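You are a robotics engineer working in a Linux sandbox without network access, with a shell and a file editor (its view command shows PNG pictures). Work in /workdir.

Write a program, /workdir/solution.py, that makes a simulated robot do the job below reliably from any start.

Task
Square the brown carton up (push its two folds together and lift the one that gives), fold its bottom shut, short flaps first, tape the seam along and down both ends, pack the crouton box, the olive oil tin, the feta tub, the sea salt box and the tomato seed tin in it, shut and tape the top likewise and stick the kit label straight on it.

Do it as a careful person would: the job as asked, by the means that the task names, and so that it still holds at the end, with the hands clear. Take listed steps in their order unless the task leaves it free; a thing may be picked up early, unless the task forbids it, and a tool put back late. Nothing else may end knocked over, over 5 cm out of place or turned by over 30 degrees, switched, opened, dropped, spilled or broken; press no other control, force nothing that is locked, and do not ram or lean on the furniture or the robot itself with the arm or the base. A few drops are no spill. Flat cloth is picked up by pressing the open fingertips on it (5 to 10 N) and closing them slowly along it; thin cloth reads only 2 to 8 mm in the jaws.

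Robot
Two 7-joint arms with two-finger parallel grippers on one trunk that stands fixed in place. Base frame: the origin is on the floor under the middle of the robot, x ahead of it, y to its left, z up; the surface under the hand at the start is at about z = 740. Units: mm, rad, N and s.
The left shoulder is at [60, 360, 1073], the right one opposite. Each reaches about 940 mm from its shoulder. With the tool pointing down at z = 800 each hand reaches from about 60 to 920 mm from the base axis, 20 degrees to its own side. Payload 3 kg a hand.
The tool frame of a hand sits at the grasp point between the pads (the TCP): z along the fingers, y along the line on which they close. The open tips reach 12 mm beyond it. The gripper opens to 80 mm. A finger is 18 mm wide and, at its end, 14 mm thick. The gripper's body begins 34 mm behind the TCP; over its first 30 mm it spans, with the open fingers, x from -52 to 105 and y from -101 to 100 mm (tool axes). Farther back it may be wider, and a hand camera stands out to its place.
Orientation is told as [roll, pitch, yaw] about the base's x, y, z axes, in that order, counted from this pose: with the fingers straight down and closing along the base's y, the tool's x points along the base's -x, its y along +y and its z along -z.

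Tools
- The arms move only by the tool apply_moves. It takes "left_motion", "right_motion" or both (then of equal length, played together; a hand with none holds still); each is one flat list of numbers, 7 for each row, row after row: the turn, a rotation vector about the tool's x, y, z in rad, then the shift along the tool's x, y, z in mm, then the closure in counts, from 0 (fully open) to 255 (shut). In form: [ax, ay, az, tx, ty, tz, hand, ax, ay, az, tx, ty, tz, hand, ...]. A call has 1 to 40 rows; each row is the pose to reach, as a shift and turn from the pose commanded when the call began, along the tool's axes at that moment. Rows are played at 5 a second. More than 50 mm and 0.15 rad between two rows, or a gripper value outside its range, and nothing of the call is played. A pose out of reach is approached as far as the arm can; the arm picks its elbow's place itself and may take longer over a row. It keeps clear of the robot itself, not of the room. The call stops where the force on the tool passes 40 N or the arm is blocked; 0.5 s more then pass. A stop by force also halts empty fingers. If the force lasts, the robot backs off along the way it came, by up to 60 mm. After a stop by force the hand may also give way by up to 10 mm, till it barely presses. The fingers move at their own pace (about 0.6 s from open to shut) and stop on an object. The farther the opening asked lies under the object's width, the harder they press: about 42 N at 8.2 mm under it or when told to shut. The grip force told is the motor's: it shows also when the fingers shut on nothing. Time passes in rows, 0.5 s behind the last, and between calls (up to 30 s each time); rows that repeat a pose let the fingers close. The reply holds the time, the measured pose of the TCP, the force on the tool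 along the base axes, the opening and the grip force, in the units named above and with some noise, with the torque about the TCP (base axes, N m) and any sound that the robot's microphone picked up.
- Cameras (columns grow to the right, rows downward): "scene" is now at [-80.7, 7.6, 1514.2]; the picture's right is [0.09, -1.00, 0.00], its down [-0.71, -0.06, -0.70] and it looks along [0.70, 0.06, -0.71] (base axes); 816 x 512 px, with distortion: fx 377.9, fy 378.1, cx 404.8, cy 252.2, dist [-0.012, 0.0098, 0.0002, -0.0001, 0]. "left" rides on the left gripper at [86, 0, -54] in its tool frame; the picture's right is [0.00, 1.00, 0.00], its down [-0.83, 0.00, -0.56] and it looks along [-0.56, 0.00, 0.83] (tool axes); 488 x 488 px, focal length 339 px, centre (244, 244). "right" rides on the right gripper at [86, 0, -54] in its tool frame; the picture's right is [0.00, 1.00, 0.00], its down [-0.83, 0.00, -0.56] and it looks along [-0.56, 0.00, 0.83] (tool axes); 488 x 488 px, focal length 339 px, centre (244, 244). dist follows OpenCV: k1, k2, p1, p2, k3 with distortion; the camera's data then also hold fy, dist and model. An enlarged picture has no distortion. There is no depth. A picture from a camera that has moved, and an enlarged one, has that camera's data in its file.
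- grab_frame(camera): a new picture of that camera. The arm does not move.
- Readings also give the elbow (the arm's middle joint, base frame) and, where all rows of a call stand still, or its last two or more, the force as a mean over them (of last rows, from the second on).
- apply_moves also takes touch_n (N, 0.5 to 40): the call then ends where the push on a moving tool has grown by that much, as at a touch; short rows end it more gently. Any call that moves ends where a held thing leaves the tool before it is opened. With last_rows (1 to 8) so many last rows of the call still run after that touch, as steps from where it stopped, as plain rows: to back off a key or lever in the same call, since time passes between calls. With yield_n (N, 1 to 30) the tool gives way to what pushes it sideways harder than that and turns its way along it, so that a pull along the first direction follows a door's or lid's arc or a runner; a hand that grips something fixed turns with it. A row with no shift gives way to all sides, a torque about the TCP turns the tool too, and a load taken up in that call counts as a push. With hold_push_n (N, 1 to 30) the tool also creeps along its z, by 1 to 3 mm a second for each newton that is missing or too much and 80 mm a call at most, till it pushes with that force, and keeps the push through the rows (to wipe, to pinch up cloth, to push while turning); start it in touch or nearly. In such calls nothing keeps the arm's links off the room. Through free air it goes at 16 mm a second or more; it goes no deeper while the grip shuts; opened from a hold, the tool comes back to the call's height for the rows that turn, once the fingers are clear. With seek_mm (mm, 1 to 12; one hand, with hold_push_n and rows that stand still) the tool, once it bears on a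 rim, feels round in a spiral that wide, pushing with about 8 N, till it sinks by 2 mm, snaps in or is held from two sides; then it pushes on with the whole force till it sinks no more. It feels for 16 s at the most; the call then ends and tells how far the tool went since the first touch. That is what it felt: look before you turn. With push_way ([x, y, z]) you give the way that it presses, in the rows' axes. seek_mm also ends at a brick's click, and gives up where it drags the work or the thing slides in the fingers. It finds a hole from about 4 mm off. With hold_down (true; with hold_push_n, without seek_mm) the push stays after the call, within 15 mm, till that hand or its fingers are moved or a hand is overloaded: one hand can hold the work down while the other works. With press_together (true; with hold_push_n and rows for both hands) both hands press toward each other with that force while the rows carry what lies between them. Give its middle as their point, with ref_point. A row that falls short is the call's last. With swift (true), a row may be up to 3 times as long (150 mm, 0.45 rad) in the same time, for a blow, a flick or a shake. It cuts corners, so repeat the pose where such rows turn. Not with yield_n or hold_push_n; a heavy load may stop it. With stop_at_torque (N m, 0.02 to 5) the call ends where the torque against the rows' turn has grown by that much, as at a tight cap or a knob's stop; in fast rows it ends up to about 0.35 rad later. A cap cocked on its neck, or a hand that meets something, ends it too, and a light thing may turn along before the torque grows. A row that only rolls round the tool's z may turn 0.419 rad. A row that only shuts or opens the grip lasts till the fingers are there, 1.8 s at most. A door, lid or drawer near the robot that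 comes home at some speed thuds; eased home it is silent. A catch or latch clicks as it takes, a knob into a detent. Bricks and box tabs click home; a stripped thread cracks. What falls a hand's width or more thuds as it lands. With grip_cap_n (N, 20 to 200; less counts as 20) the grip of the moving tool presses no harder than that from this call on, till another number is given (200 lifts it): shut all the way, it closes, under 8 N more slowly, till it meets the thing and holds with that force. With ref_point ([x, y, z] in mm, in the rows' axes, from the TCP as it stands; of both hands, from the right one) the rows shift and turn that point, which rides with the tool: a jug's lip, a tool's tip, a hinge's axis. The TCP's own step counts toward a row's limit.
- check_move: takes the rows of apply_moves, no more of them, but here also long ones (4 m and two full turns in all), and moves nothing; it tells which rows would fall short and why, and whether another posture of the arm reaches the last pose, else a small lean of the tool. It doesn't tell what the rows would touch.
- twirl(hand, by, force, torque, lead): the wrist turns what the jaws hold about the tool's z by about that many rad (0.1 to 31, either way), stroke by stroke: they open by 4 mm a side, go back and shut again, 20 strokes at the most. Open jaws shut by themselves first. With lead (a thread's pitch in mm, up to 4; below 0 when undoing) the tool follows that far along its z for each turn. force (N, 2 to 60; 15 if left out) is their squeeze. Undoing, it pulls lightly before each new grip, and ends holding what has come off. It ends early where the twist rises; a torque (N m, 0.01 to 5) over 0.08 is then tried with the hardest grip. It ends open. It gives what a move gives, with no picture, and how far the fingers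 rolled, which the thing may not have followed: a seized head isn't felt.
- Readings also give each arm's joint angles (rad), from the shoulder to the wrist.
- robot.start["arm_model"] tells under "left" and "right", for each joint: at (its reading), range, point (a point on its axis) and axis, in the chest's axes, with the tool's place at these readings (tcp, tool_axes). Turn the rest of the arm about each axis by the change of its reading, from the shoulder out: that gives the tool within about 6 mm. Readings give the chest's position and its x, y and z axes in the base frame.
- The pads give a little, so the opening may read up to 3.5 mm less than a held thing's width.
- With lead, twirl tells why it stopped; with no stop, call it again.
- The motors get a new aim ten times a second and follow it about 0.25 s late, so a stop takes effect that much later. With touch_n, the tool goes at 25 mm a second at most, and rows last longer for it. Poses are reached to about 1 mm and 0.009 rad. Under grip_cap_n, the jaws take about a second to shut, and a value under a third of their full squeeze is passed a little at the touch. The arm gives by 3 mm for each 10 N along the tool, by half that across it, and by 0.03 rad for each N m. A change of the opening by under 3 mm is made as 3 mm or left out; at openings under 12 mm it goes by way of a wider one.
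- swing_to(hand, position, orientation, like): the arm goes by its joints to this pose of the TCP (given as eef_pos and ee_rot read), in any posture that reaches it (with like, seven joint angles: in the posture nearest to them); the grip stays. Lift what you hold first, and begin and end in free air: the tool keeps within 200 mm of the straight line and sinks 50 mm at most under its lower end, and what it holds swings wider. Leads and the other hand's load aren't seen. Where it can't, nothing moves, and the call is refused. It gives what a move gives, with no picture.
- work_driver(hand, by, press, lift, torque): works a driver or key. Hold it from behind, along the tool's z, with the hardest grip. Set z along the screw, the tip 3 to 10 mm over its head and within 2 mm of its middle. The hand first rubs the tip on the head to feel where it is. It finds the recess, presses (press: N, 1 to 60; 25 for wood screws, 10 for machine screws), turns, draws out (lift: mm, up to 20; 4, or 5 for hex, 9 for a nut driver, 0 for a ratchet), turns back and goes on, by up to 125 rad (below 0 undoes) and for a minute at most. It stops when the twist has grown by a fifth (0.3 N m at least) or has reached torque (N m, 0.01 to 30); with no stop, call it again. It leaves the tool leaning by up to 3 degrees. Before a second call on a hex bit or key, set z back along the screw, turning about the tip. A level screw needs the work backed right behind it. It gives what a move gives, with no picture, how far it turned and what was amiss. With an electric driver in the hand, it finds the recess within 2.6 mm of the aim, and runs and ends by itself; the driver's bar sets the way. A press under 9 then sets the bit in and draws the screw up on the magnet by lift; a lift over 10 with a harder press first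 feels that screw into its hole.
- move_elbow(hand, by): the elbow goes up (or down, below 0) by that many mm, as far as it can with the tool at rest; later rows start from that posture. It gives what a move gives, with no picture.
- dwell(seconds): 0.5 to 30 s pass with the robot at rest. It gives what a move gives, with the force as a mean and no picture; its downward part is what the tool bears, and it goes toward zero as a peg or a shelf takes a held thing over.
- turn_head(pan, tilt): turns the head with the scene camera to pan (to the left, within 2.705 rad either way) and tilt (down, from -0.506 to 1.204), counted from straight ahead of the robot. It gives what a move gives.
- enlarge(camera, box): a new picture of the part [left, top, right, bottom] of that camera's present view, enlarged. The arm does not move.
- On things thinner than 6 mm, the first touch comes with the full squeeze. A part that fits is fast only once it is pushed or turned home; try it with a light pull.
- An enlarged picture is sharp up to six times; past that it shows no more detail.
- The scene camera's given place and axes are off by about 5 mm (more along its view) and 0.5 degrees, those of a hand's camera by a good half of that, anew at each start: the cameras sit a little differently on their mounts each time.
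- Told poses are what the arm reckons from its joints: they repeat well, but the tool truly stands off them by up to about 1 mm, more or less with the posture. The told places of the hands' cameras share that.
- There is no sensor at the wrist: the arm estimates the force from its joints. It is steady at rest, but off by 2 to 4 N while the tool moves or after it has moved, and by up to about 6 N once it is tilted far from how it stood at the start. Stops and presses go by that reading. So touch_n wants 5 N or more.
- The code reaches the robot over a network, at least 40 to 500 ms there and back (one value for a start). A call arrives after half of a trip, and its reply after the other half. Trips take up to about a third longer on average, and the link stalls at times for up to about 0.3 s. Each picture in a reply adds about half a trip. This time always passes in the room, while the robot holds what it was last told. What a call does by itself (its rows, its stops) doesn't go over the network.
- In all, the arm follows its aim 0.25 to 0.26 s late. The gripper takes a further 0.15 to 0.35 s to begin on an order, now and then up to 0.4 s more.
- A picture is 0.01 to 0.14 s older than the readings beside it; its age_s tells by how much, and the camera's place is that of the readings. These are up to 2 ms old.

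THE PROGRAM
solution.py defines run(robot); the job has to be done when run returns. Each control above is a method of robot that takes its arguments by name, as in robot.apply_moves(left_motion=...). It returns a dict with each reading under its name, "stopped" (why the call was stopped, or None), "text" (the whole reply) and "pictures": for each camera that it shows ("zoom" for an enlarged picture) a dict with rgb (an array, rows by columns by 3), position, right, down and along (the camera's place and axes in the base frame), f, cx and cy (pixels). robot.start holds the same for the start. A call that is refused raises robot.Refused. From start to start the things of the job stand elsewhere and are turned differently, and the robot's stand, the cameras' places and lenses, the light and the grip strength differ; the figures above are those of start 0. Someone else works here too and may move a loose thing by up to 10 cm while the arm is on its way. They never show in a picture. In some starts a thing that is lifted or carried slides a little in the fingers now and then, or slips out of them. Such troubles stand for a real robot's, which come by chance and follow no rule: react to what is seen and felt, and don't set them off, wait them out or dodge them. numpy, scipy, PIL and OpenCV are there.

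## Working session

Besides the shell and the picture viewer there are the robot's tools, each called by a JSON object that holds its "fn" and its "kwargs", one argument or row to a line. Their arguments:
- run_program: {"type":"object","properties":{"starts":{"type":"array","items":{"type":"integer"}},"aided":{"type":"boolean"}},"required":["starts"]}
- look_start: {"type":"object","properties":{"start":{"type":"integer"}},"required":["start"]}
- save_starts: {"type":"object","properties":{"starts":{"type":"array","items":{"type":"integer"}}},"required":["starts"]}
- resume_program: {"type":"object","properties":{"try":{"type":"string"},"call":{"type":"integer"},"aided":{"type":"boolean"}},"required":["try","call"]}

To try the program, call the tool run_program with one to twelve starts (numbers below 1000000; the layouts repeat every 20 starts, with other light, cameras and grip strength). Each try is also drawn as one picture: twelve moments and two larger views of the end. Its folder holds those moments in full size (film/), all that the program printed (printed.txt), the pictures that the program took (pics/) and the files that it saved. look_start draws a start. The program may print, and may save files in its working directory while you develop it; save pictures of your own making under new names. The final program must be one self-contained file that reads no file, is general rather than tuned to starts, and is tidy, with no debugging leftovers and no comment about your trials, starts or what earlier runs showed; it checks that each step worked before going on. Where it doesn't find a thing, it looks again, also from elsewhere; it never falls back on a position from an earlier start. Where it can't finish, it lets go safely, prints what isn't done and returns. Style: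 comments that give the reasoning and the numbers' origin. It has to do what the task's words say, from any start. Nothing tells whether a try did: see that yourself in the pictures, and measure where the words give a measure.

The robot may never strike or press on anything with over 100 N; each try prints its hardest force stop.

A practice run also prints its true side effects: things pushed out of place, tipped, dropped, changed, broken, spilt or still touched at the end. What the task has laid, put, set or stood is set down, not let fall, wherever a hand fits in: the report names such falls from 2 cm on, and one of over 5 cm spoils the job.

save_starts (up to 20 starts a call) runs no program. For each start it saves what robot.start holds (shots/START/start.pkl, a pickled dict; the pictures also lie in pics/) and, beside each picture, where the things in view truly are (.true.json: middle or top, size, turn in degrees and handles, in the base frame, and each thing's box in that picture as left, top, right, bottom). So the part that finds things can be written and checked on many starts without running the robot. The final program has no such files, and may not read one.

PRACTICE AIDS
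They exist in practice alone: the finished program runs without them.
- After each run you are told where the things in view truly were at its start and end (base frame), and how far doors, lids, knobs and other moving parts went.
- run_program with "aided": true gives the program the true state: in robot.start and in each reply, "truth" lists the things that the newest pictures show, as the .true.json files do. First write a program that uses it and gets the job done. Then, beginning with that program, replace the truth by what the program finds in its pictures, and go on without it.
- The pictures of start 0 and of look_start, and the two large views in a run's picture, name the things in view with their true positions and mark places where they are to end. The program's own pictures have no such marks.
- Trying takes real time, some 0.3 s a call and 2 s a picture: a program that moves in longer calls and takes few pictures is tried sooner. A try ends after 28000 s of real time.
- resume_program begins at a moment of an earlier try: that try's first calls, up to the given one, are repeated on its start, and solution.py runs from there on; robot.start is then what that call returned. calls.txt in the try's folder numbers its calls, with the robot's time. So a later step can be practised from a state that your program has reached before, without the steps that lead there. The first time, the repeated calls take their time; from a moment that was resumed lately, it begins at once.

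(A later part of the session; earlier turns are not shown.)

```bash
cd /workdir && ls && wc -l src/*.py && cat src/67_tape.py
```

```text
dev
final_v100.py.bak
final_v113.py.bak
final_v121.py.bak
pics
py
runs
shots
solution.py
src
start0
sv
x
    88 src/00_head.py
    45 src/05_box.py
   210 src/10_arm.py
   204 src/20_move.py
   168 src/30_view.py
    89 src/32_fit.py
   384 src/35_find.py
    43 src/38_eyes.py
   321 src/40_steps.py
   259 src/45_plan.py
   260 src/50_job.py
   140 src/55_goods.py
   116 src/60_erect.py
    69 src/65_shut.py
   359 src/67_tape.py
   127 src/70_pack.py
    82 src/75_label.py
    44 src/90_run.py
  3008 total


# ---------------------------------------------------------------------------------------------
# Taping

def find_lost_gun(job):
    """From afar the gun's green handle can be made out, but not how it lies; so go and look at it from close by.

    Each try takes new pictures, as a gun that lies on its back can creep on over the table.
    """
    area, examined = (job.room.front - 100, job.room.front + 670, -760, 400), []
    for look in (STAND_BY,) + FURTHER_LOOKS:
        job.go(ANYWHERE, aside=True, **{h: [above(*look, hand=h)] for h in HANDS})
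        views = job.overview(170) + [job.eyes.hand(h) for h in HANDS]
        guesses = [(gun_middle(gun), score) for gun, score in gun_guesses(views, area, job.blocks())]
        if not guesses:
            continue
        spot = max(guesses, key=lambda g: g[1] * 0.6 ** sum(norm(g[0] - old) < 150 for old in examined))[0]
        examined.append(spot)
        note('glimpse', _f(spot), '%.2f' % guesses[0][1])  # DEV
        views = job.views_round(spot)
        gun = find_fallen_gun(views, np.clip(near(spot, 260), -900, area[1]), job.blocks())
        if gun:
            return job.put('tape gun', gun)
    raise Unfinished('cannot find the tape gun')


def gun_is_there(job, hand):
    """Look at the gun again from close by; tells whether it is still about where it was seen."""
    if lies_flat(job.seen['tape gun']):
        return job.look('tape gun', [hand]) < 25
    views = [job.eyes.hand(hand), job.eyes.scene(near(job.room.things['tape gun'][0].centre, 210))]
    gun = job.seen['tape gun']
    for spread in ((9, 9, 3, 5, 3, 4), (4, 4, 3, 5, 3, 3)):
        gun, quality = fit_gun(gun, views, job.blocks('tape gun'), spread)
    note('refit gun q%.2f' % quality)  # DEV
    if quality < 0.4:
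        job.remove('tape gun')
        return False
    job.put('tape gun', gun)
    return True


def round_gun(grip, gun):
    """The open hand at a grip. A grip is told in the gun's axes, with the gun's width there as its opening."""
    return shifted(placed(grip, *gun), 0, grip[2] + 24)


def way_to(step):
    return [shifted(back(step, 70), 60 * Z), back(step, 70), step]


def grasp_gun(job, hand, grip):
    """Tells whether the gun is in the hand."""
    def step():
        return round_gun(grip, job.seen['tape gun'])

    arms = job.arms
    try:
        job.go(**{hand: way_to(step())[::2]})
        if not gun_is_there(job, hand):
            return False
        arms.move(25, **{hand: [back(step(), 70), back(step(), 30)]})
        touched = arms.move(touch=10, **{hand: [step()]})
    except Stopped as why:  # close to its shoulder the arm keeps more room than its geometry tells
        note('missed', hand, str(why)[:60])  # DEV
        job.missed.append((hand, step()))
        job.withdraw(str(why))
        job.stand_by(hand)
        return False
    if not touched:
        arms.jaws(cap=200, **{hand: 0})
        if abs(arms.opening(hand) - grip[2]) < 5:
            balls = np.c_[(GUN_BALLS[:, :3] - grip[0]) @ grip[1], GUN_BALLS[:, 3]]
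            job.hold(hand, 'tape gun', shifted(grip, 0, 0), balls)
            if not job.gun_taken:  # it goes back to where it is first taken, in case someone has moved it
                job.gun_home, job.gun_taken = job.seen['tape gun'], True
            arms.nudge(**{hand: 30 * Z})
            arms.nudge(25, **{hand: 80 * Z})
            return True
        arms.jaws(**{hand: step()[2]})
    arms.move(25, **{hand: [back(step(), 70)]})
    return False


def missed_before(job, hand, grip):
    step = round_gun(grip, job.seen['tape gun'])
    return any(h == hand and np.less(distance(step, missed), (15, 0.15)).all() for h, missed in job.missed)


def can_grip(job, hand, grip):
    """Whether the hand has room for this grip on the gun as it lies, and the arm can get there."""
    step, blocks = round_gun(grip, job.seen['tape gun']), job.blocks('tape gun') + [job.room.wall()]
    return (not missed_before(job, hand, grip) and gap_to(blocks, *way_to(step)) > 5
            and hand_points(step)[:, 2].min() > TABLE + 2 and margin(blocks, **{hand: way_to(step)}) > -0.04)


def fallen_grips(lies):
    """Grips on the handle of a gun that lies rolled by so many quarters."""
    upright, unmoved = rx(-90 * lies), (np.zeros(3), np.eye(3))
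    grips = [(HANDLE.at((x, 0, 0)) + 3 * upright[:, 2], upright @ ry(lean) @ DOWN @ rz(turned), 32 if lies % 2 else 22)
             for x in (36, 10) for lean in (0, -25, 25) for turned in (0, 180)]  # the plate reaches to 50
    return [grip for grip in grips if gap_to(gun_boxes(*unmoved), round_gun(grip, unmoved)) > 3]


def plan_carrying(job, hand, grip, roll):
    """A place near its home where the gun can be set down rolled by so much, and the steps there."""
    def way(place):
        return [placed(s, place * (1, 1, 0), rz(place[2])) for s in (shifted(step, 130 * Z), step, away)]

    gun = on_table(np.zeros(2), ry(10 * (roll != 0)) @ rx(roll))  # nose down, to give the hand room
    step = shifted(placed(grip, *gun), 0, 70)
    step = shifted(step, Z * max(0, TABLE + 8 - hand_points(step)[:, 2].min()))
    # From level jaws the handle would be taken along on the lower finger, so those turn down as they leave.
    away = back((step[0], rx(-70 * (roll == -95)) @ step[1], 70), 60)
    flat = on_table(np.zeros(2), np.eye(3))
    zone = underside([step, away, *way_to(round_gun(GUN_GRIP, flat))], gun_boxes(*gun) + gun_boxes(*flat))
    home = Box(job.gun_home[0] + job.gun_home[1] @ HANDLE.centre, job.gun_home[1], (0, 0, 0))
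    offsets = grid_of(range(-120, 241, 30), range(-120, 421, 30), range(-180, 180, 20))
    places = np.r_[home.centre[:2], home.yaw()] + offsets
    low = spread_out(zone[zone[:, 2] < TABLE + 120][::10], places)[..., :2]
    nearest = spread_out(gun[0] + GUN_BALLS[1:4, :3] @ gun[1].T, places)[..., 0].min(1)
    edge = max(job.room.front + 40, 320) + 100 * (roll == -95)  # set on its edge, it rolls on by up to 80 mm
    cost = (0.3 * norm(offsets) + 20 * np.maximum(0, edge - nearest)
            + 10 * np.maximum(0, 30 - cKDTree(job.clutter[:, :2]).query(low)[0].min(1)))
    choice = job.round_about('tape gun').choose(places, cost, zone, lambda p: margin(**{hand: way(p)}))
    return choice, grip, way(choice.place)


def carry_gun(job):
    """Bring a fallen gun toward its home, and tip it from its back on its edge or from there on its plate.

    Tells whether there is a way to do that.
    """
    arms, frame = job.arms, job.seen['tape gun'][1]
    sides = [lies for lies in (0, 1, 3, 2) if (frame @ rx(-90 * lies))[2, 2] > cos(65)]
    for lies, hand in itertools.product(sides, dict.fromkeys(['right', hand_for(job.room.things['tape gun'][0])])):
        roll = (0, 42, -95, -42)[lies]  # past its balance, which is at rolls of 54, -70 and -111 degrees
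        grips = [grip for grip in fallen_grips(lies) if can_grip(job, hand, grip)]
        plans = [plan for plan in (plan_carrying(job, hand, grip, roll) for grip in grips[:4]) if plan[0].cost < 600]
        note('carry gun', hand, lies, [(round(p[0].cost), _f(p[0].place), p[0].hinder) for p in plans])  # DEV
        if plans:
            break
    else:
        return False
    choice, grip, (high, step, away) = min(plans, key=lambda plan: plan[0].cost)
    clear_for(job, choice)
    if grasp_gun(job, hand, grip):
        arms.lift(TABLE + 200, hand)  # held behind its weight, the gun may nod
        job.go(**{hand: [shifted(s, 0, 0) for s in (high, step, away)]})
        arms.move(20, **{hand: [shifted(step, 30 * Z, 0)]})
        arms.move(6, touch=9, **{hand: [shifted(step, 0, 0)]})
        job.let_go(hand, 70)
        arms.ease(**{hand: [shifted(away, arms.aim[hand][0] - step[0])]})
        arms.ease(25, **{hand: [shifted(arms.aim[hand], 90 * Z)]})
    return True


def push_gun_over(job):
    """A gun on its edge would roll away if it were drawn. Pushed at the top of its roll, it falls on its plate."""
    arms, middle = job.arms, job.room.things['tape gun'][0].centre
    hand, way = hand_for(job.room.things['tape gun'][0]), -unit(job.seen['tape gun'][1][:, 2] * (1, 1, 0))
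    pushes = [[(middle + 35 * Z - 55 * way, axes(way * sin(lean) - Z * cos(lean), way) @ rz(turned), 12)]
              for lean in (25, 45) for turned in range(0, 360, 45)]
    step = easiest(hand, pushes, job.blocks() + [job.room.wall()])[0]
    high = shifted(back(step, 50), 50 * Z)
    note('push gun over', _f(step[0]), _f(step[1][:, 2], 1), '%.0f' % gap_to(job.blocks(), step))  # DEV
    job.go(**{hand: [high, step]})
    if gun_is_there(job, hand):
        job.remove('tape gun')
        arms.move(**{hand: [back(step, 50), step]})
        arms.move(6, **{hand: [shifted(step, 75 * way)]})
        arms.ease(25, **{hand: [step, high]})


def drag_gun(job):
    """Draw a gun that cannot be grasped by the top of its roll to where there is more room."""
    boxes, room = gun_boxes(*job.seen['tape gun']), job.round_about('tape gun')
    points, middle = np.concatenate([skin(box) for box in boxes]), boxes[0].centre
    top, hand = np.r_[middle[:2], max(top_of(box) for box in boxes[:5])], hand_for(boxes[0])

    def worth(by):
        reach = norm((middle + by - MIRROR[hand] @ SHOULDER)[:2])
        return (sum(min(room.gap(points + by * part), 70) for part in (0.3, 0.6, 1))
                - np.interp(reach, (200, 520, 650, 1000), (160, 0, 65, 1300))  # far out, the hand cannot turn freely
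                - 3 * max(0, job.room.front + 90 - (middle + by)[0]) - 3 * max(0, abs((middle + by)[1]) - 460))

    by = max((rz(a) @ (110, 0, 0) for a in range(0, 360, 15)), key=worth)
    path = dragging(hand, top, by, room.blocks() + [room.wall()], (0, 20, 40))
    note('drag gun', _f(top), _f(by), _f(path[0][1][:, 2], 1))  # DEV
    job.go(**{hand: [shifted(path[0], 110 * Z)] + path})
    job.remove('tape gun')
    drag(job.arms, 12, **{hand: path})


def take_gun(job):
    for _ in range(16):
        if 'tape gun' not in job.room.things:
            job.find_again('tape gun')
        note('gun', _f(job.seen['tape gun'][0] + job.seen['tape gun'][1] @ (-141.5, 49.5, 0)), _f(Rotation.from_matrix(job.seen['tape gun'][1]).as_euler('xyz', degrees=True)), 'true', *[_P.truth['green tape gun'][k] for k in ('centre', 'yaw', 'tilt')])  # DEV
        # At its home the gun is taken even where the hand brushes the carton, which is measured afterwards.
        at_home = not job.gun_taken or np.less(distance(job.seen['tape gun'], job.gun_home), (15, 0.1)).all()
        if lies_flat(job.seen['tape gun']) and (at_home and not missed_before(job, 'right', GUN_GRIP)
                                                or can_grip(job, 'right', GUN_GRIP)):
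            if grasp_gun(job, 'right', GUN_GRIP):
                return
            continue
        job.gun_taken = True
        if not carry_gun(job):
            (push_gun_over if abs(job.seen['tape gun'][1][2, 2]) < 0.6 else drag_gun)(job)
    raise Unfinished('cannot pick up the tape gun')


def put_gun_back(job):
    arms = job.arms
    if 'right' not in job.held:
        take_gun(job)
    step = placed(job.grip['right'], *job.gun_home)
    job.go(right=[shifted(step, 110 * Z), step])
    arms.move(25, right=[shifted(step, 40 * Z)])
    arms.move(6, right=[shifted(step, 8 * Z)])  # a gun that has tipped in the jaws lands 20 mm early
    arms.move(CREEP, right=[shifted(step, Z)])
    job.let_go('right', 42)
    job.put('tape gun', job.gun_home)
    arms.ease(25, right=[back(arms.aim['right'], 60), shifted(back(arms.aim['right'], 60), 60 * Z)])


def slide_back(job):
    """Take a carton that has been pushed off its place by its end walls, and bring it back."""
    def grip(place, gap, up=0):
        return wall_grip(np.r_[place[:2], c.origin[2] - 45 + up], place[2], roll, gap, tilt)

    arms, c, goal = job.arms, job.look_at_carton(job.carton), job.work_place
    now, blocks, options = np.r_[c.xy, c.yaw], job.room.blocks(), []
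    for roll, tilt in ((0, -12), (0, -35), (180, 12), (180, 35)):  # any steeper, the fingers slip
        way = pair([grip(now, 18, 110), grip(now, 18), grip(goal, 18)])
        options.append((min(margin(blocks, **way), gap_to(blocks, *way['left'], *way['right']) / 50), roll, tilt, way))
    _, roll, tilt, way = max(options, key=lambda option: option[0])
    note('slide back', _f(now), _f(goal), [(round(o[0], 2), *o[1:3]) for o in options])  # DEV
    job.go(**way)
    arms.move(25, **pair([grip(now, 18, 20)]))
    arms.move(**pair([grip(now, 12), grip(now, 6)]))
    arms.move(CREEP, **pair([grip(now, -3.3), grip(now, -3.3, 5)]))
    arms.move(**pair([grip(goal, -3.3, 5)]))
    job.carton = Carton(goal[:2], goal[2], c.bottom_up, c.skew, c.flaps, c.taped)
    arms.move(CREEP, **pair([grip(goal, -3.3), grip(goal, 6)]))
    arms.move(25, **pair([grip(goal, 18), grip(goal, 30, 130)]))
    job.look_at_carton(job.carton)


def lay_tape(job):
    """Run the gun up the right end, along the seam and down the left end, and cut the tape."""
    def hold(c):
        """The left hand shuts both flaps with its open jaws, which leave the tape's lane free."""
        return [c.fingers_on(1, 0, 62, height, 64, 50) for height in (120, 60, 0)]

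    def gun(y, height, angle):
        return placed(job.grip['right'], *c.gun(y, height, angle))

    def roller():
        """Where the roller is aimed: along the seam, and above the top."""
        return ((gun_at(arms.aim['right'], job.grip['right'])[0] - c.origin) @ c.frame - 7.5 * Z)[1:]

    def tell(tag):  # DEV
        note(tag, _f(roller(), 1), 'F', _f(arms.force('right') @ c.frame), 'T', _f(arms.reading['right_torque'] @ c.frame, 1), '|', _f(arms.force('left') @ c.frame), arms.heard.count('rip'), 'snap' in arms.heard)  # DEV

    arms = job.arms
    if 'right' not in job.held:
        if job.off_place() > 30 and 'tape gun' in job.room.things:  # elsewhere the arms may have no room to cross
            slide_back(job)
        take_gun(job)
    c = job.come_to_carton(lambda c: {
        'right': [placed(job.grip['right'], *c.gun(*way)) for way in [(-175, 80, 5)] + TAPE_WAY], 'left': hold(c)})
    if job.off_place() > 30:
        put_gun_back(job)
        raise Stopped('the carton does not stay in its place')
    grip = find_gun_grip(job.views, arms.pose('right'), job.grip['right'])
    if grip is None:
        put_gun_back(job)
        raise Stopped('the gun does not sit right in the jaws')
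    job.grip['right'] = grip
    true_gun()  # DEV
    arms.move(20, left=hold(c)[1:2])
    free = {'left': arms.force('left')}
    arms.move(7, left=hold(c)[2:])
    if not arms.press(20, 14, free, left=-Z):
        raise Stopped('the carton is not under the hand')
    tell('held')  # DEV
    arms.move(25, right=[gun(-175, 80, 5), gun(-170, -45, 5)])
    arms.move(right=[gun(-150, -45, 5), gun(-144, -45, 5)])
    # The roller, 12 mm in radius, presses with about 6 N when aimed 7 mm too deep. The arm's reading of
    # the force is too rough to go by alone; but the tape rips when it sticks, which it does from 4 N on.
    free, arms.heard = {'right': arms.force('right')}, ''
    for wall in range(-131, -118, 2):
        stuck = 'rip' in arms.heard
        arms.move(CREEP, right=[gun(wall, -45, 5)])
        if stuck:
            break
    tell('wall')  # DEV
    if 'rip' not in arms.heard:
        raise Stopped('the tape does not stick')
    corner = [gun(-END + (END + wall) * cos(a), -3 + 12.5 * sin(a), 5) for a in (0, 20, 45, 70, 90)]
    arms.move(6, right=corner + [gun(-105, 9.5, 5)])
    tell('corner')  # DEV
    arms.press(7, 6, free, right=-Z)
    top = roller()[1]
    tell('top')  # DEV
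    arms.move(right=[gun(-20, top, 5)])
    # 100 mm of tape hold the flaps down.
    arms.nudge(6, left=12 * Z)
    arms.ease(FAST, left=[shifted(arms.aim['left'], c.frame @ (0, 110, 110))])
    job.stand_by('left')
    arms.move(right=[gun(112, top, 5)])
    tell('end')  # DEV
    # To roll down the end the gun must trail far over, and the left hand must hold the carton again.
    arms.move(right=[gun(112, 24, 5)] + [gun(112, 24, angle) for angle in np.linspace(5, -58, 9)])
    holds = [c.steadying(height) for height in (70, 0, -8)]
    job.go(left=holds)
    arms.move(20, left=[shifted(holds[1], 10 * Z)])
    free = {'left': arms.force('left')}
    arms.move(CREEP, left=[holds[1]])
    arms.press(18, 11, free, left=-Z)
    tell('held')  # DEV
    # Pressed on while it rounds this corner, the roller would hook behind it.
    arms.move(5, right=[gun(118, 14, -58)] + [gun(END + 16 * sin(a), 16 * cos(a), -58) for a in (0, 30, 60, 90)]
              + [gun(END + 17, -14, -58)])
    # Pushed down the wall ahead of the hand, it would dig in and shove the carton. So it presses step by step.
    wall, deepest = END + 9, END + 1
    for height in (-14, -32, -47, -52, -TAIL):
        arms.move(6, right=[gun(wall + 9, roller()[1], -58), gun(wall + 9, height, -58)])
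        arms.heard = ''
        for y in np.arange(wall + 1.5, deepest, -1.5):
            arms.move(CREEP, right=[gun(y, height, -58)])
            if 'rip' in arms.heard:
                wall, deepest = y, y - 3.5
                break
        tell('wall')  # DEV
    wall = roller()[0]
    for angle in range(-48, -27, 4):  # tipped up, the gun sets its blade on the tape
        arms.move(right=[gun(wall, -TAIL, angle)])
        if 'snap' in arms.heard:
            break
    tell(angle)  # DEV
    job.carton = c.with_flaps(SHUT, True)
    arms.move(right=[gun(150, -TAIL, angle)])
    arms.ease(25, right=[gun(150, -50, -55), gun(148, 35, -55)], left=[shifted(holds[0], 30 * Z)])
    job.stand_by('left')
    arms.ease(30, right=[gun(100, 45, -50), gun(60, 45, 5), gun(-175, 70, 5)])


def tape(job):
    for _ in range(3):
        job.attempt(lay_tape)
        job.attempt(put_gun_back)
        c = job.look_at_carton(job.carton)
        DEBUG[:] = [0]; note('taped', _f(taped_share(job.views, c), 2), _f([d.min() for d in DEBUG[1:]], 2)); DEBUG.clear()  # DEV
        if c.taped and taped_share(job.views, c).min() > 0.7:
            return
    raise Unfinished('the tape does not hold all along')
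```

```bash
cd /workdir && cat src/40_steps.py && cat src/70_pack.py
```

```text
# ---------------------------------------------------------------------------------------------
# Where the hands go on the carton
#
# It is 240 by 170 inside, of 3.5 mm card; its walls are 101 high and its flaps 87 long. The hinges
# lie on the inner faces, those of the long flaps 4 mm above those of the short ones.

CARD, LONG, SHORT, FLAP = 3.5, 240, 170, 87
END, FLANK = LONG / 2 + CARD, SHORT / 2 + CARD  # the outer faces, from the middle
TAPE, TAIL = 48, 56  # the tape's width, and how far it is to go down the ends
CARRY_LEVEL = TABLE + 270  # with the grasp point here, the goods pass over the open flaps
LOWEST = TABLE + 44  # with it any lower in the carton, the wrist would sit on them
CREASED, SHUT = (48, 48, 86, 86), (90, 90, 90, 90)  # the flaps as they spring back, and under the tape


def tip_on(point, normal, r, opening):
    """The step that puts the fingertips' rear edge at a point of a face with this outward normal.

    That edge is the one away from the camera. Where the front edge would cut into the face, the
    tips rest on that one.
    """
    return np.array(point, float) - r @ (-9, 0, 12) + normal * max(0, -18 * (r[:, 0] @ normal)), r, opening


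def placed(step, origin, frame):
    return origin + frame @ step[0], frame @ step[1], step[2]


def pair(steps):
    """Steps of (left, right) as the two paths of a move."""
    return dict(zip(HANDS, zip(*steps)))


def leaning(side, lean):
    """Fingers down, camera toward +y or -y, and the wrist leaning that way."""
    return axes((0, -side * sin(lean), -cos(lean)), (0, side * cos(lean), -sin(lean)))


# The fingers take the folds this far toward the bottom flaps. When the tube has been stood on end,
# the hands, then upright, end that much higher over the things on the table.
FOLD_OFFSET, FOLD_OPENING = 22, 20


def folds(flat, angle, gap=0, up=0):
    """Both hands at the folds of the carton as it opens; angle is that inside the folds.

    The crease between the lower walls stays on the table. The right fold is the one that gives: the
    right fingers lean over it, so as to push on its upper layer, and lift it as they push. From 55
    degrees on the long wall rises too, which keeps the line between the folds level.
    """
    tilt = max(0, min(angle - 55, np.interp(angle, (55, 90, 120), (16, 35, 45))))
    crease = np.array([-FOLD_OFFSET, -35, TABLE + 5 + up])
    left = crease + Z + LONG * np.array([0, cos(tilt), sin(tilt)])
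    right = crease + SHORT * np.array([0, -cos(angle - tilt), sin(angle - tilt)])
    # The arms give under the 10 N that it takes to start the folds; after that it takes 2 N.
    squeeze = (np.interp(angle, (2, 8, 14, 25, 60, 90), (2, 4, 3, 0, -2, -3)) - gap) * unit(left - right)
    steps = []
    for side, point, lean, height in ((1, left, np.interp(angle - tilt, (55, 80, 90), (4, 35, 55)), 2.8),
                                      (-1, right, np.interp(angle, (0, 50, 90, 135), (-12, -20, 0, 50)), 9)):
        r = leaning(side, lean)
        step = (point - side * squeeze - r @ (-9, 0, 12 - height), r, FOLD_OPENING)
        steps.append(placed(step, np.r_[flat[:2], 0], rz(flat[2])))
    return steps


def tube_grip(centre, frame, gap, lean=78):
    """Both hands on the short walls of the tube, opened to its stop at 135 degrees.

    There it is rigid, and the folds lie straight across from each other. The fingers hold on a
    wall only within some 15 degrees of its normal.
    """
    return [placed(tip_on((-FOLD_OFFSET, s * (FLANK + gap), 8 * s), s * Y, leaning(s, lean), FOLD_OPENING),
                   centre, frame) for s in (1, -1)]


def tube_turn(xy, yaw):
    """The tube is stood on end in the air, bottom flaps up. Its corners sweep a radius of 220 mm."""
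    return [tube_grip(np.r_[xy, TABLE + 290], rz(yaw * u) @ ry(90 * u), -4) for u in np.linspace(0, 1, 7)]


def tube_release(xy, yaw):
    """The hands leave the tube that stands on end. It follows them for 45 mm."""
    return [tube_grip(np.r_[xy, TABLE + 137 + up], rz(yaw) @ ry(90), gap)
            for gap, up in ((-4, 0), (30, 0), (70, 25), (75, 190))]


def erecting(flat, tube):
    """The whole way of the hands from the flat carton to the tube on end; the arms keep their posture on it."""
    return ([folds(flat, angle) for angle in (2, 55, 90, 126)]
            + tube_turn(tube[:2], tube[2]) + tube_release(tube[:2], tube[2]))


class Carton:
    """The squared carton: x across the seam and away from the robot, y along it to the left.

    Heights count from the hinges of the upper short flaps. Bottom up, it stands on its top flaps.
    """

    def __init__(self, xy, yaw, bottom_up, skew=0, flaps=(0, 0, 0, 0), taped=False):
        self.xy, self.yaw, self.bottom_up, self.skew, self.taped = np.array(xy, float), yaw, bottom_up, skew, taped
        self.flaps = np.array(flaps, float)  # near, far, right, left; 0 is upright and 90 is shut
        self.origin = np.r_[self.xy, TABLE + (182.5 if bottom_up else 98.5)]
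        self.frame = rz(yaw)

    def with_flaps(self, flaps, taped=False):
        return Carton(self.xy, self.yaw, self.bottom_up, self.skew, flaps, taped)

    def step(self, step):
        return placed(step, self.origin, self.frame)

    def at(self, local):
        return self.origin + np.asarray(local, float) @ self.frame.T

    def box(self, local):
        """A block that is told in its axes, but by its height over the floor."""
        return Box(self.frame @ local.centre + np.r_[self.xy, 0], self.frame @ local.axes, 2 * local.half)

    def block(self):
        """All the room that it takes up."""
        rise = FLAP * cos(min(self.flaps.min(), 90)) + 8
        return standing(self.xy, self.yaw, (2 * FLANK + 4, 2 * END + 4 + SHORT * abs(sin(self.skew)),
                                            self.origin[2] + rise - TABLE))

    def outline(self):
        """Its edges and its panels."""
        edges, panels, askew = [], [], rz(self.skew)
        sides = [(s * SHORT / 2 * askew @ X, s * X, LONG, 4) for s in (-1, 1)]
        sides += [(s * LONG / 2 * Y, s * askew @ Y, SHORT, 0) for s in (-1, 1)]
        for (middle, out, width, level), bent in zip(sides, self.flaps):
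            hinge = self.at(middle + level * Z)
            for length, angle, inset in ((TABLE - hinge[2], 0, -1), (FLAP, bent, 5)):
                frame = self.frame @ axes(Z * cos(angle) - out * sin(angle), out * cos(angle) + Z * sin(angle))
                panels.append(Box(hinge + frame @ (CARD / 2, 0, length / 2), frame, (CARD, width - inset, abs(length))))
                rim = np.array([(1, 1, -1), (1, 1, 1), (1, -1, 1), (1, -1, -1), (1, 1, -1)]) * panels[-1].half
                edges.append(line(*panels[-1].at(rim[:5 if length < 0 else 4])))
            edges.append(line(*panels[-1].at(rim[1:3] * (-1, 1, 1))))
        if self.taped:  # the walls and the long flaps' ends still show, and so do the tape's edges
            edges = edges[::3] + [e[::2] for e in edges[1:6:3]] + [line(*self.lane(s * TAPE / 2)) for s in (1, -1)]
        return np.concatenate(edges), panels

    def lane(self, x):
        """The corners of a line that runs with the tape, x off its middle."""
        return self.at([(x, -END, 7.5 - TAIL), (x, -END, 7.5), (x, END, 7.5), (x, END, 7.5 - TAIL)])

    def view_from(self, side):
        """A hand over one end, its camera looking down into the carton."""
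        return self.step((np.array([0, side * 190, 165.0]), leaning(side, 0), 80))

    def short_flap_grip(self, side, opening, up=0):
        """Jaws from above over a short flap, 30 mm down it."""
        return self.step((np.array([0, side * (END - CARD / 2), 69 + up]), rz(self.skew) @ DOWN, opening))

    def straddle(self, side, angle, radius, opening, roll=0, gap=0, out=0, up=0):
        """A hand at one end, its jaws astride the near long flap's side edge.

        The inner finger is on the short flap, which stands at the angle, at the radius from its
        hinge. roll turns the hand with the long flap.
        """
        r = axes((0, -side * cos(25), -sin(25)), Z)
        along, normal = np.array([0, -side * sin(angle), cos(angle)]), np.array([0, side * cos(angle), sin(angle)])
        point = (-FLANK + CARD / 2, side * (LONG / 2 + out), up) + along * radius + normal * (CARD + gap)
        hinge = np.array([-SHORT / 2, 0, 4])
        return self.step(placed(shifted(tip_on(point, normal, r, opening), -hinge), hinge, ry(roll)))

    def folding(self, side):
        """The way of a hand while it holds the short flaps down and bends the near long flap over them."""
        down = lambda *roll, **more: self.straddle(side, 89.5, 22.5, 0, *roll, **more)
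        way = [self.straddle(side, 0, 35, 24, gap=35, up=110), self.straddle(side, 0, 35, 24, gap=35), down(), down(38)]
        if side < 0:
            return way + [down(34, up=25, out=50)]
        return way + [down(34, up=42), down(54, up=42), down(54, up=42, out=50)]

    def push(self, side, angle, gap=0):
        """Shut fingers on a long flap: the right hand's on the near one (side -1), the left's on the far one.

        The hands stand back to back, as close as they can, so that their pushes hardly turn the carton.
        The right one leans toward the robot, out of the far flap's way. The fingertips, 28 mm across,
        roll from their inner edge to their outer one and never slide.
        """
        along, normal = np.array([-side * sin(angle), 0, cos(angle)]), np.array([side * cos(angle), 0, sin(angle)])
        r = ry(-28 * (side < 0)) @ leaning(side, 15)
        edge = -14 if r[:, 1] @ normal > -0.01 else 14
        point = (side * SHORT / 2, side * 28, 4) + along * (54 - edge)
        return self.step((point + normal * (CARD + gap) - r @ (-9, edge, 12), r, 0))

    def fingers_on(self, side, x, y, height, opening, lean=0):
        """Fingertips over the shut top, the camera and the lean toward the hand's own end."""
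        return self.step(tip_on((x, y, 7.5 + height), Z, leaning(side, lean), opening))

    def steadying(self, height):
        """The left hand on the far flap, beyond the reach of the gun as it goes down the left end."""
        return self.fingers_on(1, 45, -50, height, 17)

    def gun(self, y, height, angle):
        """The gun's origin and axes with its roller across the seam; at angle 0 it points down."""
        ahead = np.array([0, sin(angle), -cos(angle)])
        return self.at((0, y, 7.5 + height)), self.frame @ axes(-X, ahead)

    def inside(self, y, z, opening, lean=0):
        """A hand in the open carton. It is 157 deep with its camera and fits only at x = 26."""
        return self.at((26, y, z - self.origin[2])), self.frame @ rx(lean) @ DOWN, opening

    def reaching_in(self, level, end):
        """The way of a hand into the carton, with the leans that it needs there for a thing that goes to an end."""
        return ([self.inside(0, CARRY_LEVEL, 0), self.inside(0, level, 0)]
                + [self.inside(end * 20, level, 0, end * 9), self.inside(-end * 26, LOWEST, 0, -end * 10)] * abs(end))

    def label(self, laid, up=0, opening=0, away=0):
        """The left hand as it rolls the label out over the near flap and half of the tape."""
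        r = axes((0, -cos(62), -sin(62)), X)
        return self.step((np.array([-42, laid - 57, 7.5 + up]) - r[:, 2] * (109.5 - laid + away), r, opening))


def find_carton(views, guess, others, spread):
    """The carton near the guess, and the share of its edges that were seen.

    spread: how far off the guess may be in place, in yaw, in skew and in the flaps' angles.
    """
    def carton(x):
        return Carton(x[:2], x[2], guess.bottom_up, x[3], x[4:], guess.taped)

    x = np.r_[guess.xy, guess.yaw, guess.skew, guess.flaps]
    spread = np.repeat(spread, (2, 1, 1, 4)) * np.repeat((1, not guess.taped), 4)
    # The flaps are fitted when the place is known, as the search is surer with fewer unknowns.
    for part in ((1, 1, 1, 1, 0, 0, 0, 0), (0, 0, 0, 0, 1, 1, 1, 1), (0.3,) * 8):
        x, quality = fit(lambda x: carton(x).outline(), x, spread * part + 1e-3, views, others, 12, (1, 0.3))
    return carton(x), quality


def search_carton(views, guess, others, spread, reach, turn):
    """Like find_carton, for a carton that may have been moved and turned by so much."""
    def carton(x):
        return Carton(x[:2], x[2], guess.bottom_up, guess.skew, guess.flaps, guess.taped)

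    steps = range(-reach, reach + 1, 30)
    shifts = [s for s in grid_of(steps, steps, range(-turn, turn + 1, 14))  # further back, the leaflet would fit too
              if norm(s[:2]) < reach + 20 and 300 < guess.xy[0] + s[0] < 780]
    fits = [fit(lambda x: carton(x).outline(), np.r_[guess.xy, guess.yaw] + s, (11, 11, 5), views, others, 30, (1,))
            for s in shifts]
    return max((find_carton(views, carton(x), others, spread) for x, _ in sorted(fits, key=lambda f: -f[1])[:4]),
               key=lambda f: f[1])


def taped_share(views, c):
    """The shares of the right tail, the seam and the left tail that show tape.

    Tape takes the blue out of the card's colour. Where it glares, another picture shows that.
    """
    def blue(view, points):
        r, _, b = np.moveaxis(view.light(view.project(points)), -1, 0)
        return b - r

    shares = []
    for leg, normal in enumerate(np.array([-Y, Z, Y]) @ c.frame.T):
        lines = np.array([np.linspace(*c.lane(x)[leg:leg + 2], 14)[1:-1] for x in (-38, -14, 14, 38)])
        step = np.zeros(lines.shape[1])
        for v in views:
            if unit(v.eye - lines[0, 0]) @ normal > 0.15:
                b = blue(v, lines)
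                step = np.maximum(step, (b[::3].max(0) - b[1:3].max(0)) * v.shows(lines).all(0))
        if DEBUG: DEBUG.append(step.round(2))  # DEV
        shares.append(np.mean(step > 0.25))
    return np.array(shares)


def wall_grip(centre, yaw, roll, gap, tilt=None):
    """Open jaws against both end walls; roll turns the carton over, about its seam.

    The wrists lean up by 12 degrees at both ends of the turn; the camera starts below.
    """
    tilt = 12 * (roll / 90 - 1) if tilt is None else tilt
    return [placed(tip_on((0, s * (END + gap), 9), s * Y, axes((0, -s * cos(tilt), sin(tilt)), -Z), 80),
                   centre, rz(yaw) @ ry(roll)) for s in (1, -1)]


def turn_over(start, goal, height, gap=-3.3):
    """The steps that turn the carton over; it is held at this height when bottom up."""
    top = TABLE + 235  # its open flaps then clear the feeder
    steps = [wall_grip(np.r_[start.xy, z], start.yaw, 0, gap) for z in (height, top)]
    steps += [wall_grip(np.r_[start.xy + (goal.xy - start.xy) * u, top], start.yaw + (goal.yaw - start.yaw) * u,
                        180 * u, gap) for u in np.linspace(0, 1, 13)[1:]]
    return steps + [wall_grip(np.r_[goal.xy, 2 * TABLE + 190 - height], goal.yaw, 180, gap)]


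# The jaws take the handle at its front end, near the gun's centre of weight. They lean 25 degrees
# toward the roller, which keeps the wrist within its range all the way round the carton.
GUN_GRIP = (np.array([-176, 32.7, 5.0]), ry(-25) @ DOWN @ rz(180), 22)


def gun_at(pose, grip):
    """The gun's origin and axes, from the pose of the hand and its grip."""
    frame = pose[1] @ grip[1].T
    return pose[0] - frame @ grip[0], frame


def find_gun_grip(views, pose, guess):
    """How the hand holds the gun, or None. The handle can slide and tip in the jaws."""
    def grip(x):
        return guess[0] + (x[0], 0, x[1]), ry(x[2]) @ guess[1], 0

    def model(x):
        origin, frame = gun_at(pose, grip(x))
        return origin + edges @ frame.T, gun_boxes(origin, frame)[:4]

    edges = np.concatenate([GUN_TOP, ring((*ROLL, -24.5), 54.3, 20), ring((0, 0, -24.5), 12.4, 8)])
    fits = [fit(model, (0, 0, 0), spread, views, (), 3) for spread in ((1.5, 1.5, 1), (5, 4, 4), (9, 6, 7))]
    x, quality = max(fits, key=lambda f: f[1])
    note('gun grip', _f(x, 1), 'q%.2f' % quality)  # DEV
    return grip(x) if quality > 0.42 else None


# The roller's way (y, height, the gun's angle): up the right end, along the seam, down the left end.
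TAPE_WAY = [(-175, -50, 5), (-136, -50, 5), (-136, 12, 5), (0, 12, 5), (112, 12, 5), (112, 12, -58), (136, 12, -58),
            (136, -62, -58), (136, -62, -35), (175, -30, -35)]


def label_grip(label, opening):
    """The label's first 28.5 mm stand out over the feeder's bar and tip up into the slanting jaws."""
    r = axes((cos(50), 0, -sin(50)), Y)
    return placed((np.array([-28.5, 0, 0]) - 25 * r[:, 2], r, opening), np.r_[label[:2], LABEL_LEVEL], rz(label[2]))


# ---------------------------------------------------------------------------------------------
# Turning the carton upright and packing it

def turn_upright(job):
    arms, c = job.arms, job.carton
    if not c.bottom_up:
        return
    job.look_round()
    height, before, landing, packing = job.room.for_turning(np.r_[c.xy, c.yaw])
    note('turn', height, *[f'[{_f(c.place)}] {c.cost:.0f} {c.hinder or ""}' for c in (before, landing, packing)])  # DEV
    clear_for(job, before, landing, packing)
    goal = Carton(landing.place[:2], landing.place[2], False, -c.skew)

    def grip(gap, up=0):
        return wall_grip(np.r_[c.xy, height + up], c.yaw, 0, gap)

    job.go(**pair([grip(18, 130)] + turn_over(c, goal, height)))
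    if job.see_carton(HANDS) > 7:
        job.look_at_carton(job.carton)
        raise Stopped('the carton has been moved')
    job.carton = c
    arms.move(25, **pair([grip(18, 35)]))
    arms.move(**pair([grip(12), grip(6)]))
    free = {h: arms.force(h) for h in HANDS}  # DEV
    arms.move(CREEP, **pair([grip(-3.3)]))
    note('wall grip', [_f((arms.force(h) - free[h]) @ c.frame) for h in HANDS])  # DEV
    *way, stood = turn_over(c, goal, height)
    job.aloft = True
    arms.move(18, **pair(way + [[shifted(s, 35 * Z) for s in stood]]))
    job.carton, job.work_place = goal, packing.place
    arms.move(**pair([[shifted(s, 8 * Z) for s in stood]]))
    arms.move(CREEP, **pair([stood]))
    job.aloft = False
    apart = {h: SIDE[h] * goal.frame @ Y for h in HANDS}
    arms.nudge(6, **{h: 18 * apart[h] for h in HANDS})
    arms.nudge(25, **{h: 130 * Z + 20 * apart[h] for h in HANDS})


FLOOR = TABLE + 2 * CARD  # on the short flaps; between them the floor is one layer lower
RIM = TABLE + 98  # the underside of the short flaps when they are shut


def see_packed(job, name, hand):
    """Look down into the carton for one of the goods, and note where it lies in it."""
    job.packed.pop(name, None)
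    looks = [job.carton.inside(y, CARRY_LEVEL, 80) for y in (-35, 35)]  # two pictures tell how high it lies
    job.go(**{hand: looks})
    views = [job.eyes.hand(hand)]
    job.arms.move(25, **{hand: looks[1:]})
    job.see_carton([hand])
    c, views = job.carton, views + job.views[:1]
    walls = [standing(np.multiply(out, (SHORT / 2 + 60, LONG / 2 + 60)), 0, (*(420 - 300 * np.abs(out)), 185))
             for out in ((1, 0), (-1, 0), (0, 1), (0, -1))]  # thick, to shut out all that lies round the carton
    others = [c.box(b) for b in walls + list(job.packed.values())]
    box = find_good(name, views, near(c.xy, 150), others, FLOOR - 2)
    if box:
        job.packed[name] = Box((box.centre - np.r_[c.xy, 0]) @ c.frame, c.frame.T @ box.axes, 2 * box.half)
    t = _P.truth[name]; note('packed', name, name in job.packed and _f([*job.packed[name].centre, job.packed[name].yaw(), 2 * job.packed[name].half[2]]), 'true', _f((np.array(t['centre']) - c.origin * (1, 1, 0)) @ c.frame), round(t['yaw'] - c.yaw), t['tilt'])  # DEV
    return name in job.packed


def push_to_end(job, hand, end, box):
    """The hand is too long to reach the ends; but jaws that open behind a thing push it there."""
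    arms, c = job.arms, job.carton
    width, over = 2 * box.half[1], top_of(box) + 20
    arms.move(20, **{hand: [c.inside(0, over + 20, arms.aim[hand][2])]})
    arms.jaws(cap=200, **{hand: 0})
    arms.move(**{hand: [c.inside(-end * 26, over, 0, -end * 10)]})
    if arms.move(touch=9, **{hand: [c.inside(-end * 26, LOWEST, 0, -end * 10)]}):
        # There is no room behind it, so the fingertips draw it along by its top.
        arms.move(6, **{hand: [shifted(arms.aim[hand], c.frame @ (0, end * y, -2)) for y in (0, 35)]})
    else:
        last = end * (LONG / 2 - 4 - width - 54)  # a finger's outer face is 54 from the middle of the open jaws
        spreading = [c.inside(last * u, LOWEST, 80 * u) for u in np.linspace(0, 1, 12)]
        arms.move(6, **{hand: [c.inside(0, LOWEST, 0)] + spreading})
        arms.move(6, **{hand: [c.inside(0, LOWEST + 5, 60)]})


def lower_in(job, hand, end):
    """Set the thing down in the middle, on what lies there, or a little toward an end. Returns its block."""
    arms, held = job.arms, job.grip[hand]
    floor = max([FLOOR - CARD * (end == 0)] + [top_of(b) for b in job.packed.values()
                                              if b.distance(np.array([26, end * 20, b.centre[2]])) < 12])
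    level = max(LOWEST, floor + held.centre[2] + held.half[2])
    c = job.come_to_carton(lambda c: {hand: c.reaching_in(level, end)})
    arms.move(25, **{hand: [c.inside(0, TABLE + 180, 0)]})
    # Its fingers may have let the thing slide down, so the hand feels for the floor.
    if not arms.move(touch=9, **{hand: [c.inside(0, level + 24, 0), c.inside(end * 20, level + 10, 0, end * 9)]}):
        arms.move(CREEP, touch=7, **{hand: [c.inside(end * 20, level, 0, end * 9)]})
    note('lowered', 'level %.1f' % level, _f(arms.pose(hand)[0], 1), _f(arms.force(hand) @ c.frame), _f(arms.joints(hand), 1))  # DEV
    if arms.pose(hand)[0][2] > level + 19:
        raise Stopped('something is in the way in the carton')
    job.let_go(hand, 2 * held.half[1] + 12)
    return standing((26, end * 28), 0, 2 * held.half, floor)


def put_in(job, name, end):
    """Pack one of the goods, unless it is there already, and see that it lies where it should."""
    def settle(box):
        if end:
            push_to_end(job, hand, end, box)
        arms.move(20, **{hand: [job.carton.inside(0, z, arms.aim[hand][2]) for z in (top_of(box) + 30, CARRY_LEVEL)]})
        if not see_packed(job, name, hand):
            raise Stopped(f'the {name} is not in the carton')

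    arms, hand = job.arms, hand_for(job.seen[name])
    job.stand_by(*[h for h in HANDS if h != hand and abs(arms.aim[h][0][1]) < 400])
    lost = name not in job.room.things and name not in job.held.values()
    if not (lost and see_packed(job, name, hand)):
        hand = pick(job, name)
        settle(lower_in(job, hand, end))
    for _ in range(3 * abs(end)):
        if (end * job.packed[name].corners()[:, 1]).min() < 50:  # the open jaws will need that room in the middle
            job.go(**{hand: job.carton.reaching_in(LOWEST, end)})
            settle(job.packed[name])
    if top_of(job.packed[name]) > RIM:
        raise Unfinished(f'the {name} stands too high in the carton')


def pack(job):
    """The two long things go to the ends; the other three are stacked between them, 90 mm high."""
    for name, end in zip(GOODS, (1, -1, 0, 0, 0)):
        if name not in job.packed:
            job.attempt(put_in, name, end)
    job.look_at_carton(job.carton)
```

```bash
cd /workdir; cat dev/plain.py; ls runs | tail -15; ls runs/121_start201; ls runs/121_start201/pics | wc -l; cat runs/121_start201/printed.txt
```

```text
"""pictures of an unaided run, as views"""
from v0 import *
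import json,os
def plain(G,run):
    d=f'/workdir/runs/{run}/pics'; V={}
    for f in sorted(glob.glob(d+'/*.png')):
        n=os.path.basename(f)[:-4]; k,tag=n.split('_'); k=int(k)
        if k==0 or tag=='scene': continue
        p=json.load(open(f[:-4]+'.json')); p['rgb']=cv2.imread(f)[...,::-1]
        v=G['View'](p,'scene' if tag=='zoom' else tag); v.k=k
        if tag!='zoom': v.screen[335:,:125]=1; v.screen[335:,363:]=1
        V[k]=v
    first=[V[k] for k in sorted(V)[:15]]
    c=f'/workdir/runs/{run}/cal.pkl'
    if not os.path.exists(c):
        m=G['calibrate'](first); pickle.dump((m,G['tints'](first)),open(c,'wb'))
    m,t=pickle.load(open(c,'rb'))
    for v in V.values(): v.mount(m[v.camera]).tint(t[v.camera])
    return V
120_start136
121_start200
121_start201
121_start202
121_start203
121_start204
121_start205
121_start206
121_start207
121_start208
121_start209
122_start200
122_start201
122_start206
122_start209
calls.txt
film
film.png
pics
printed.txt
solution.py
216
The carton is packed, taped and labelled.
```

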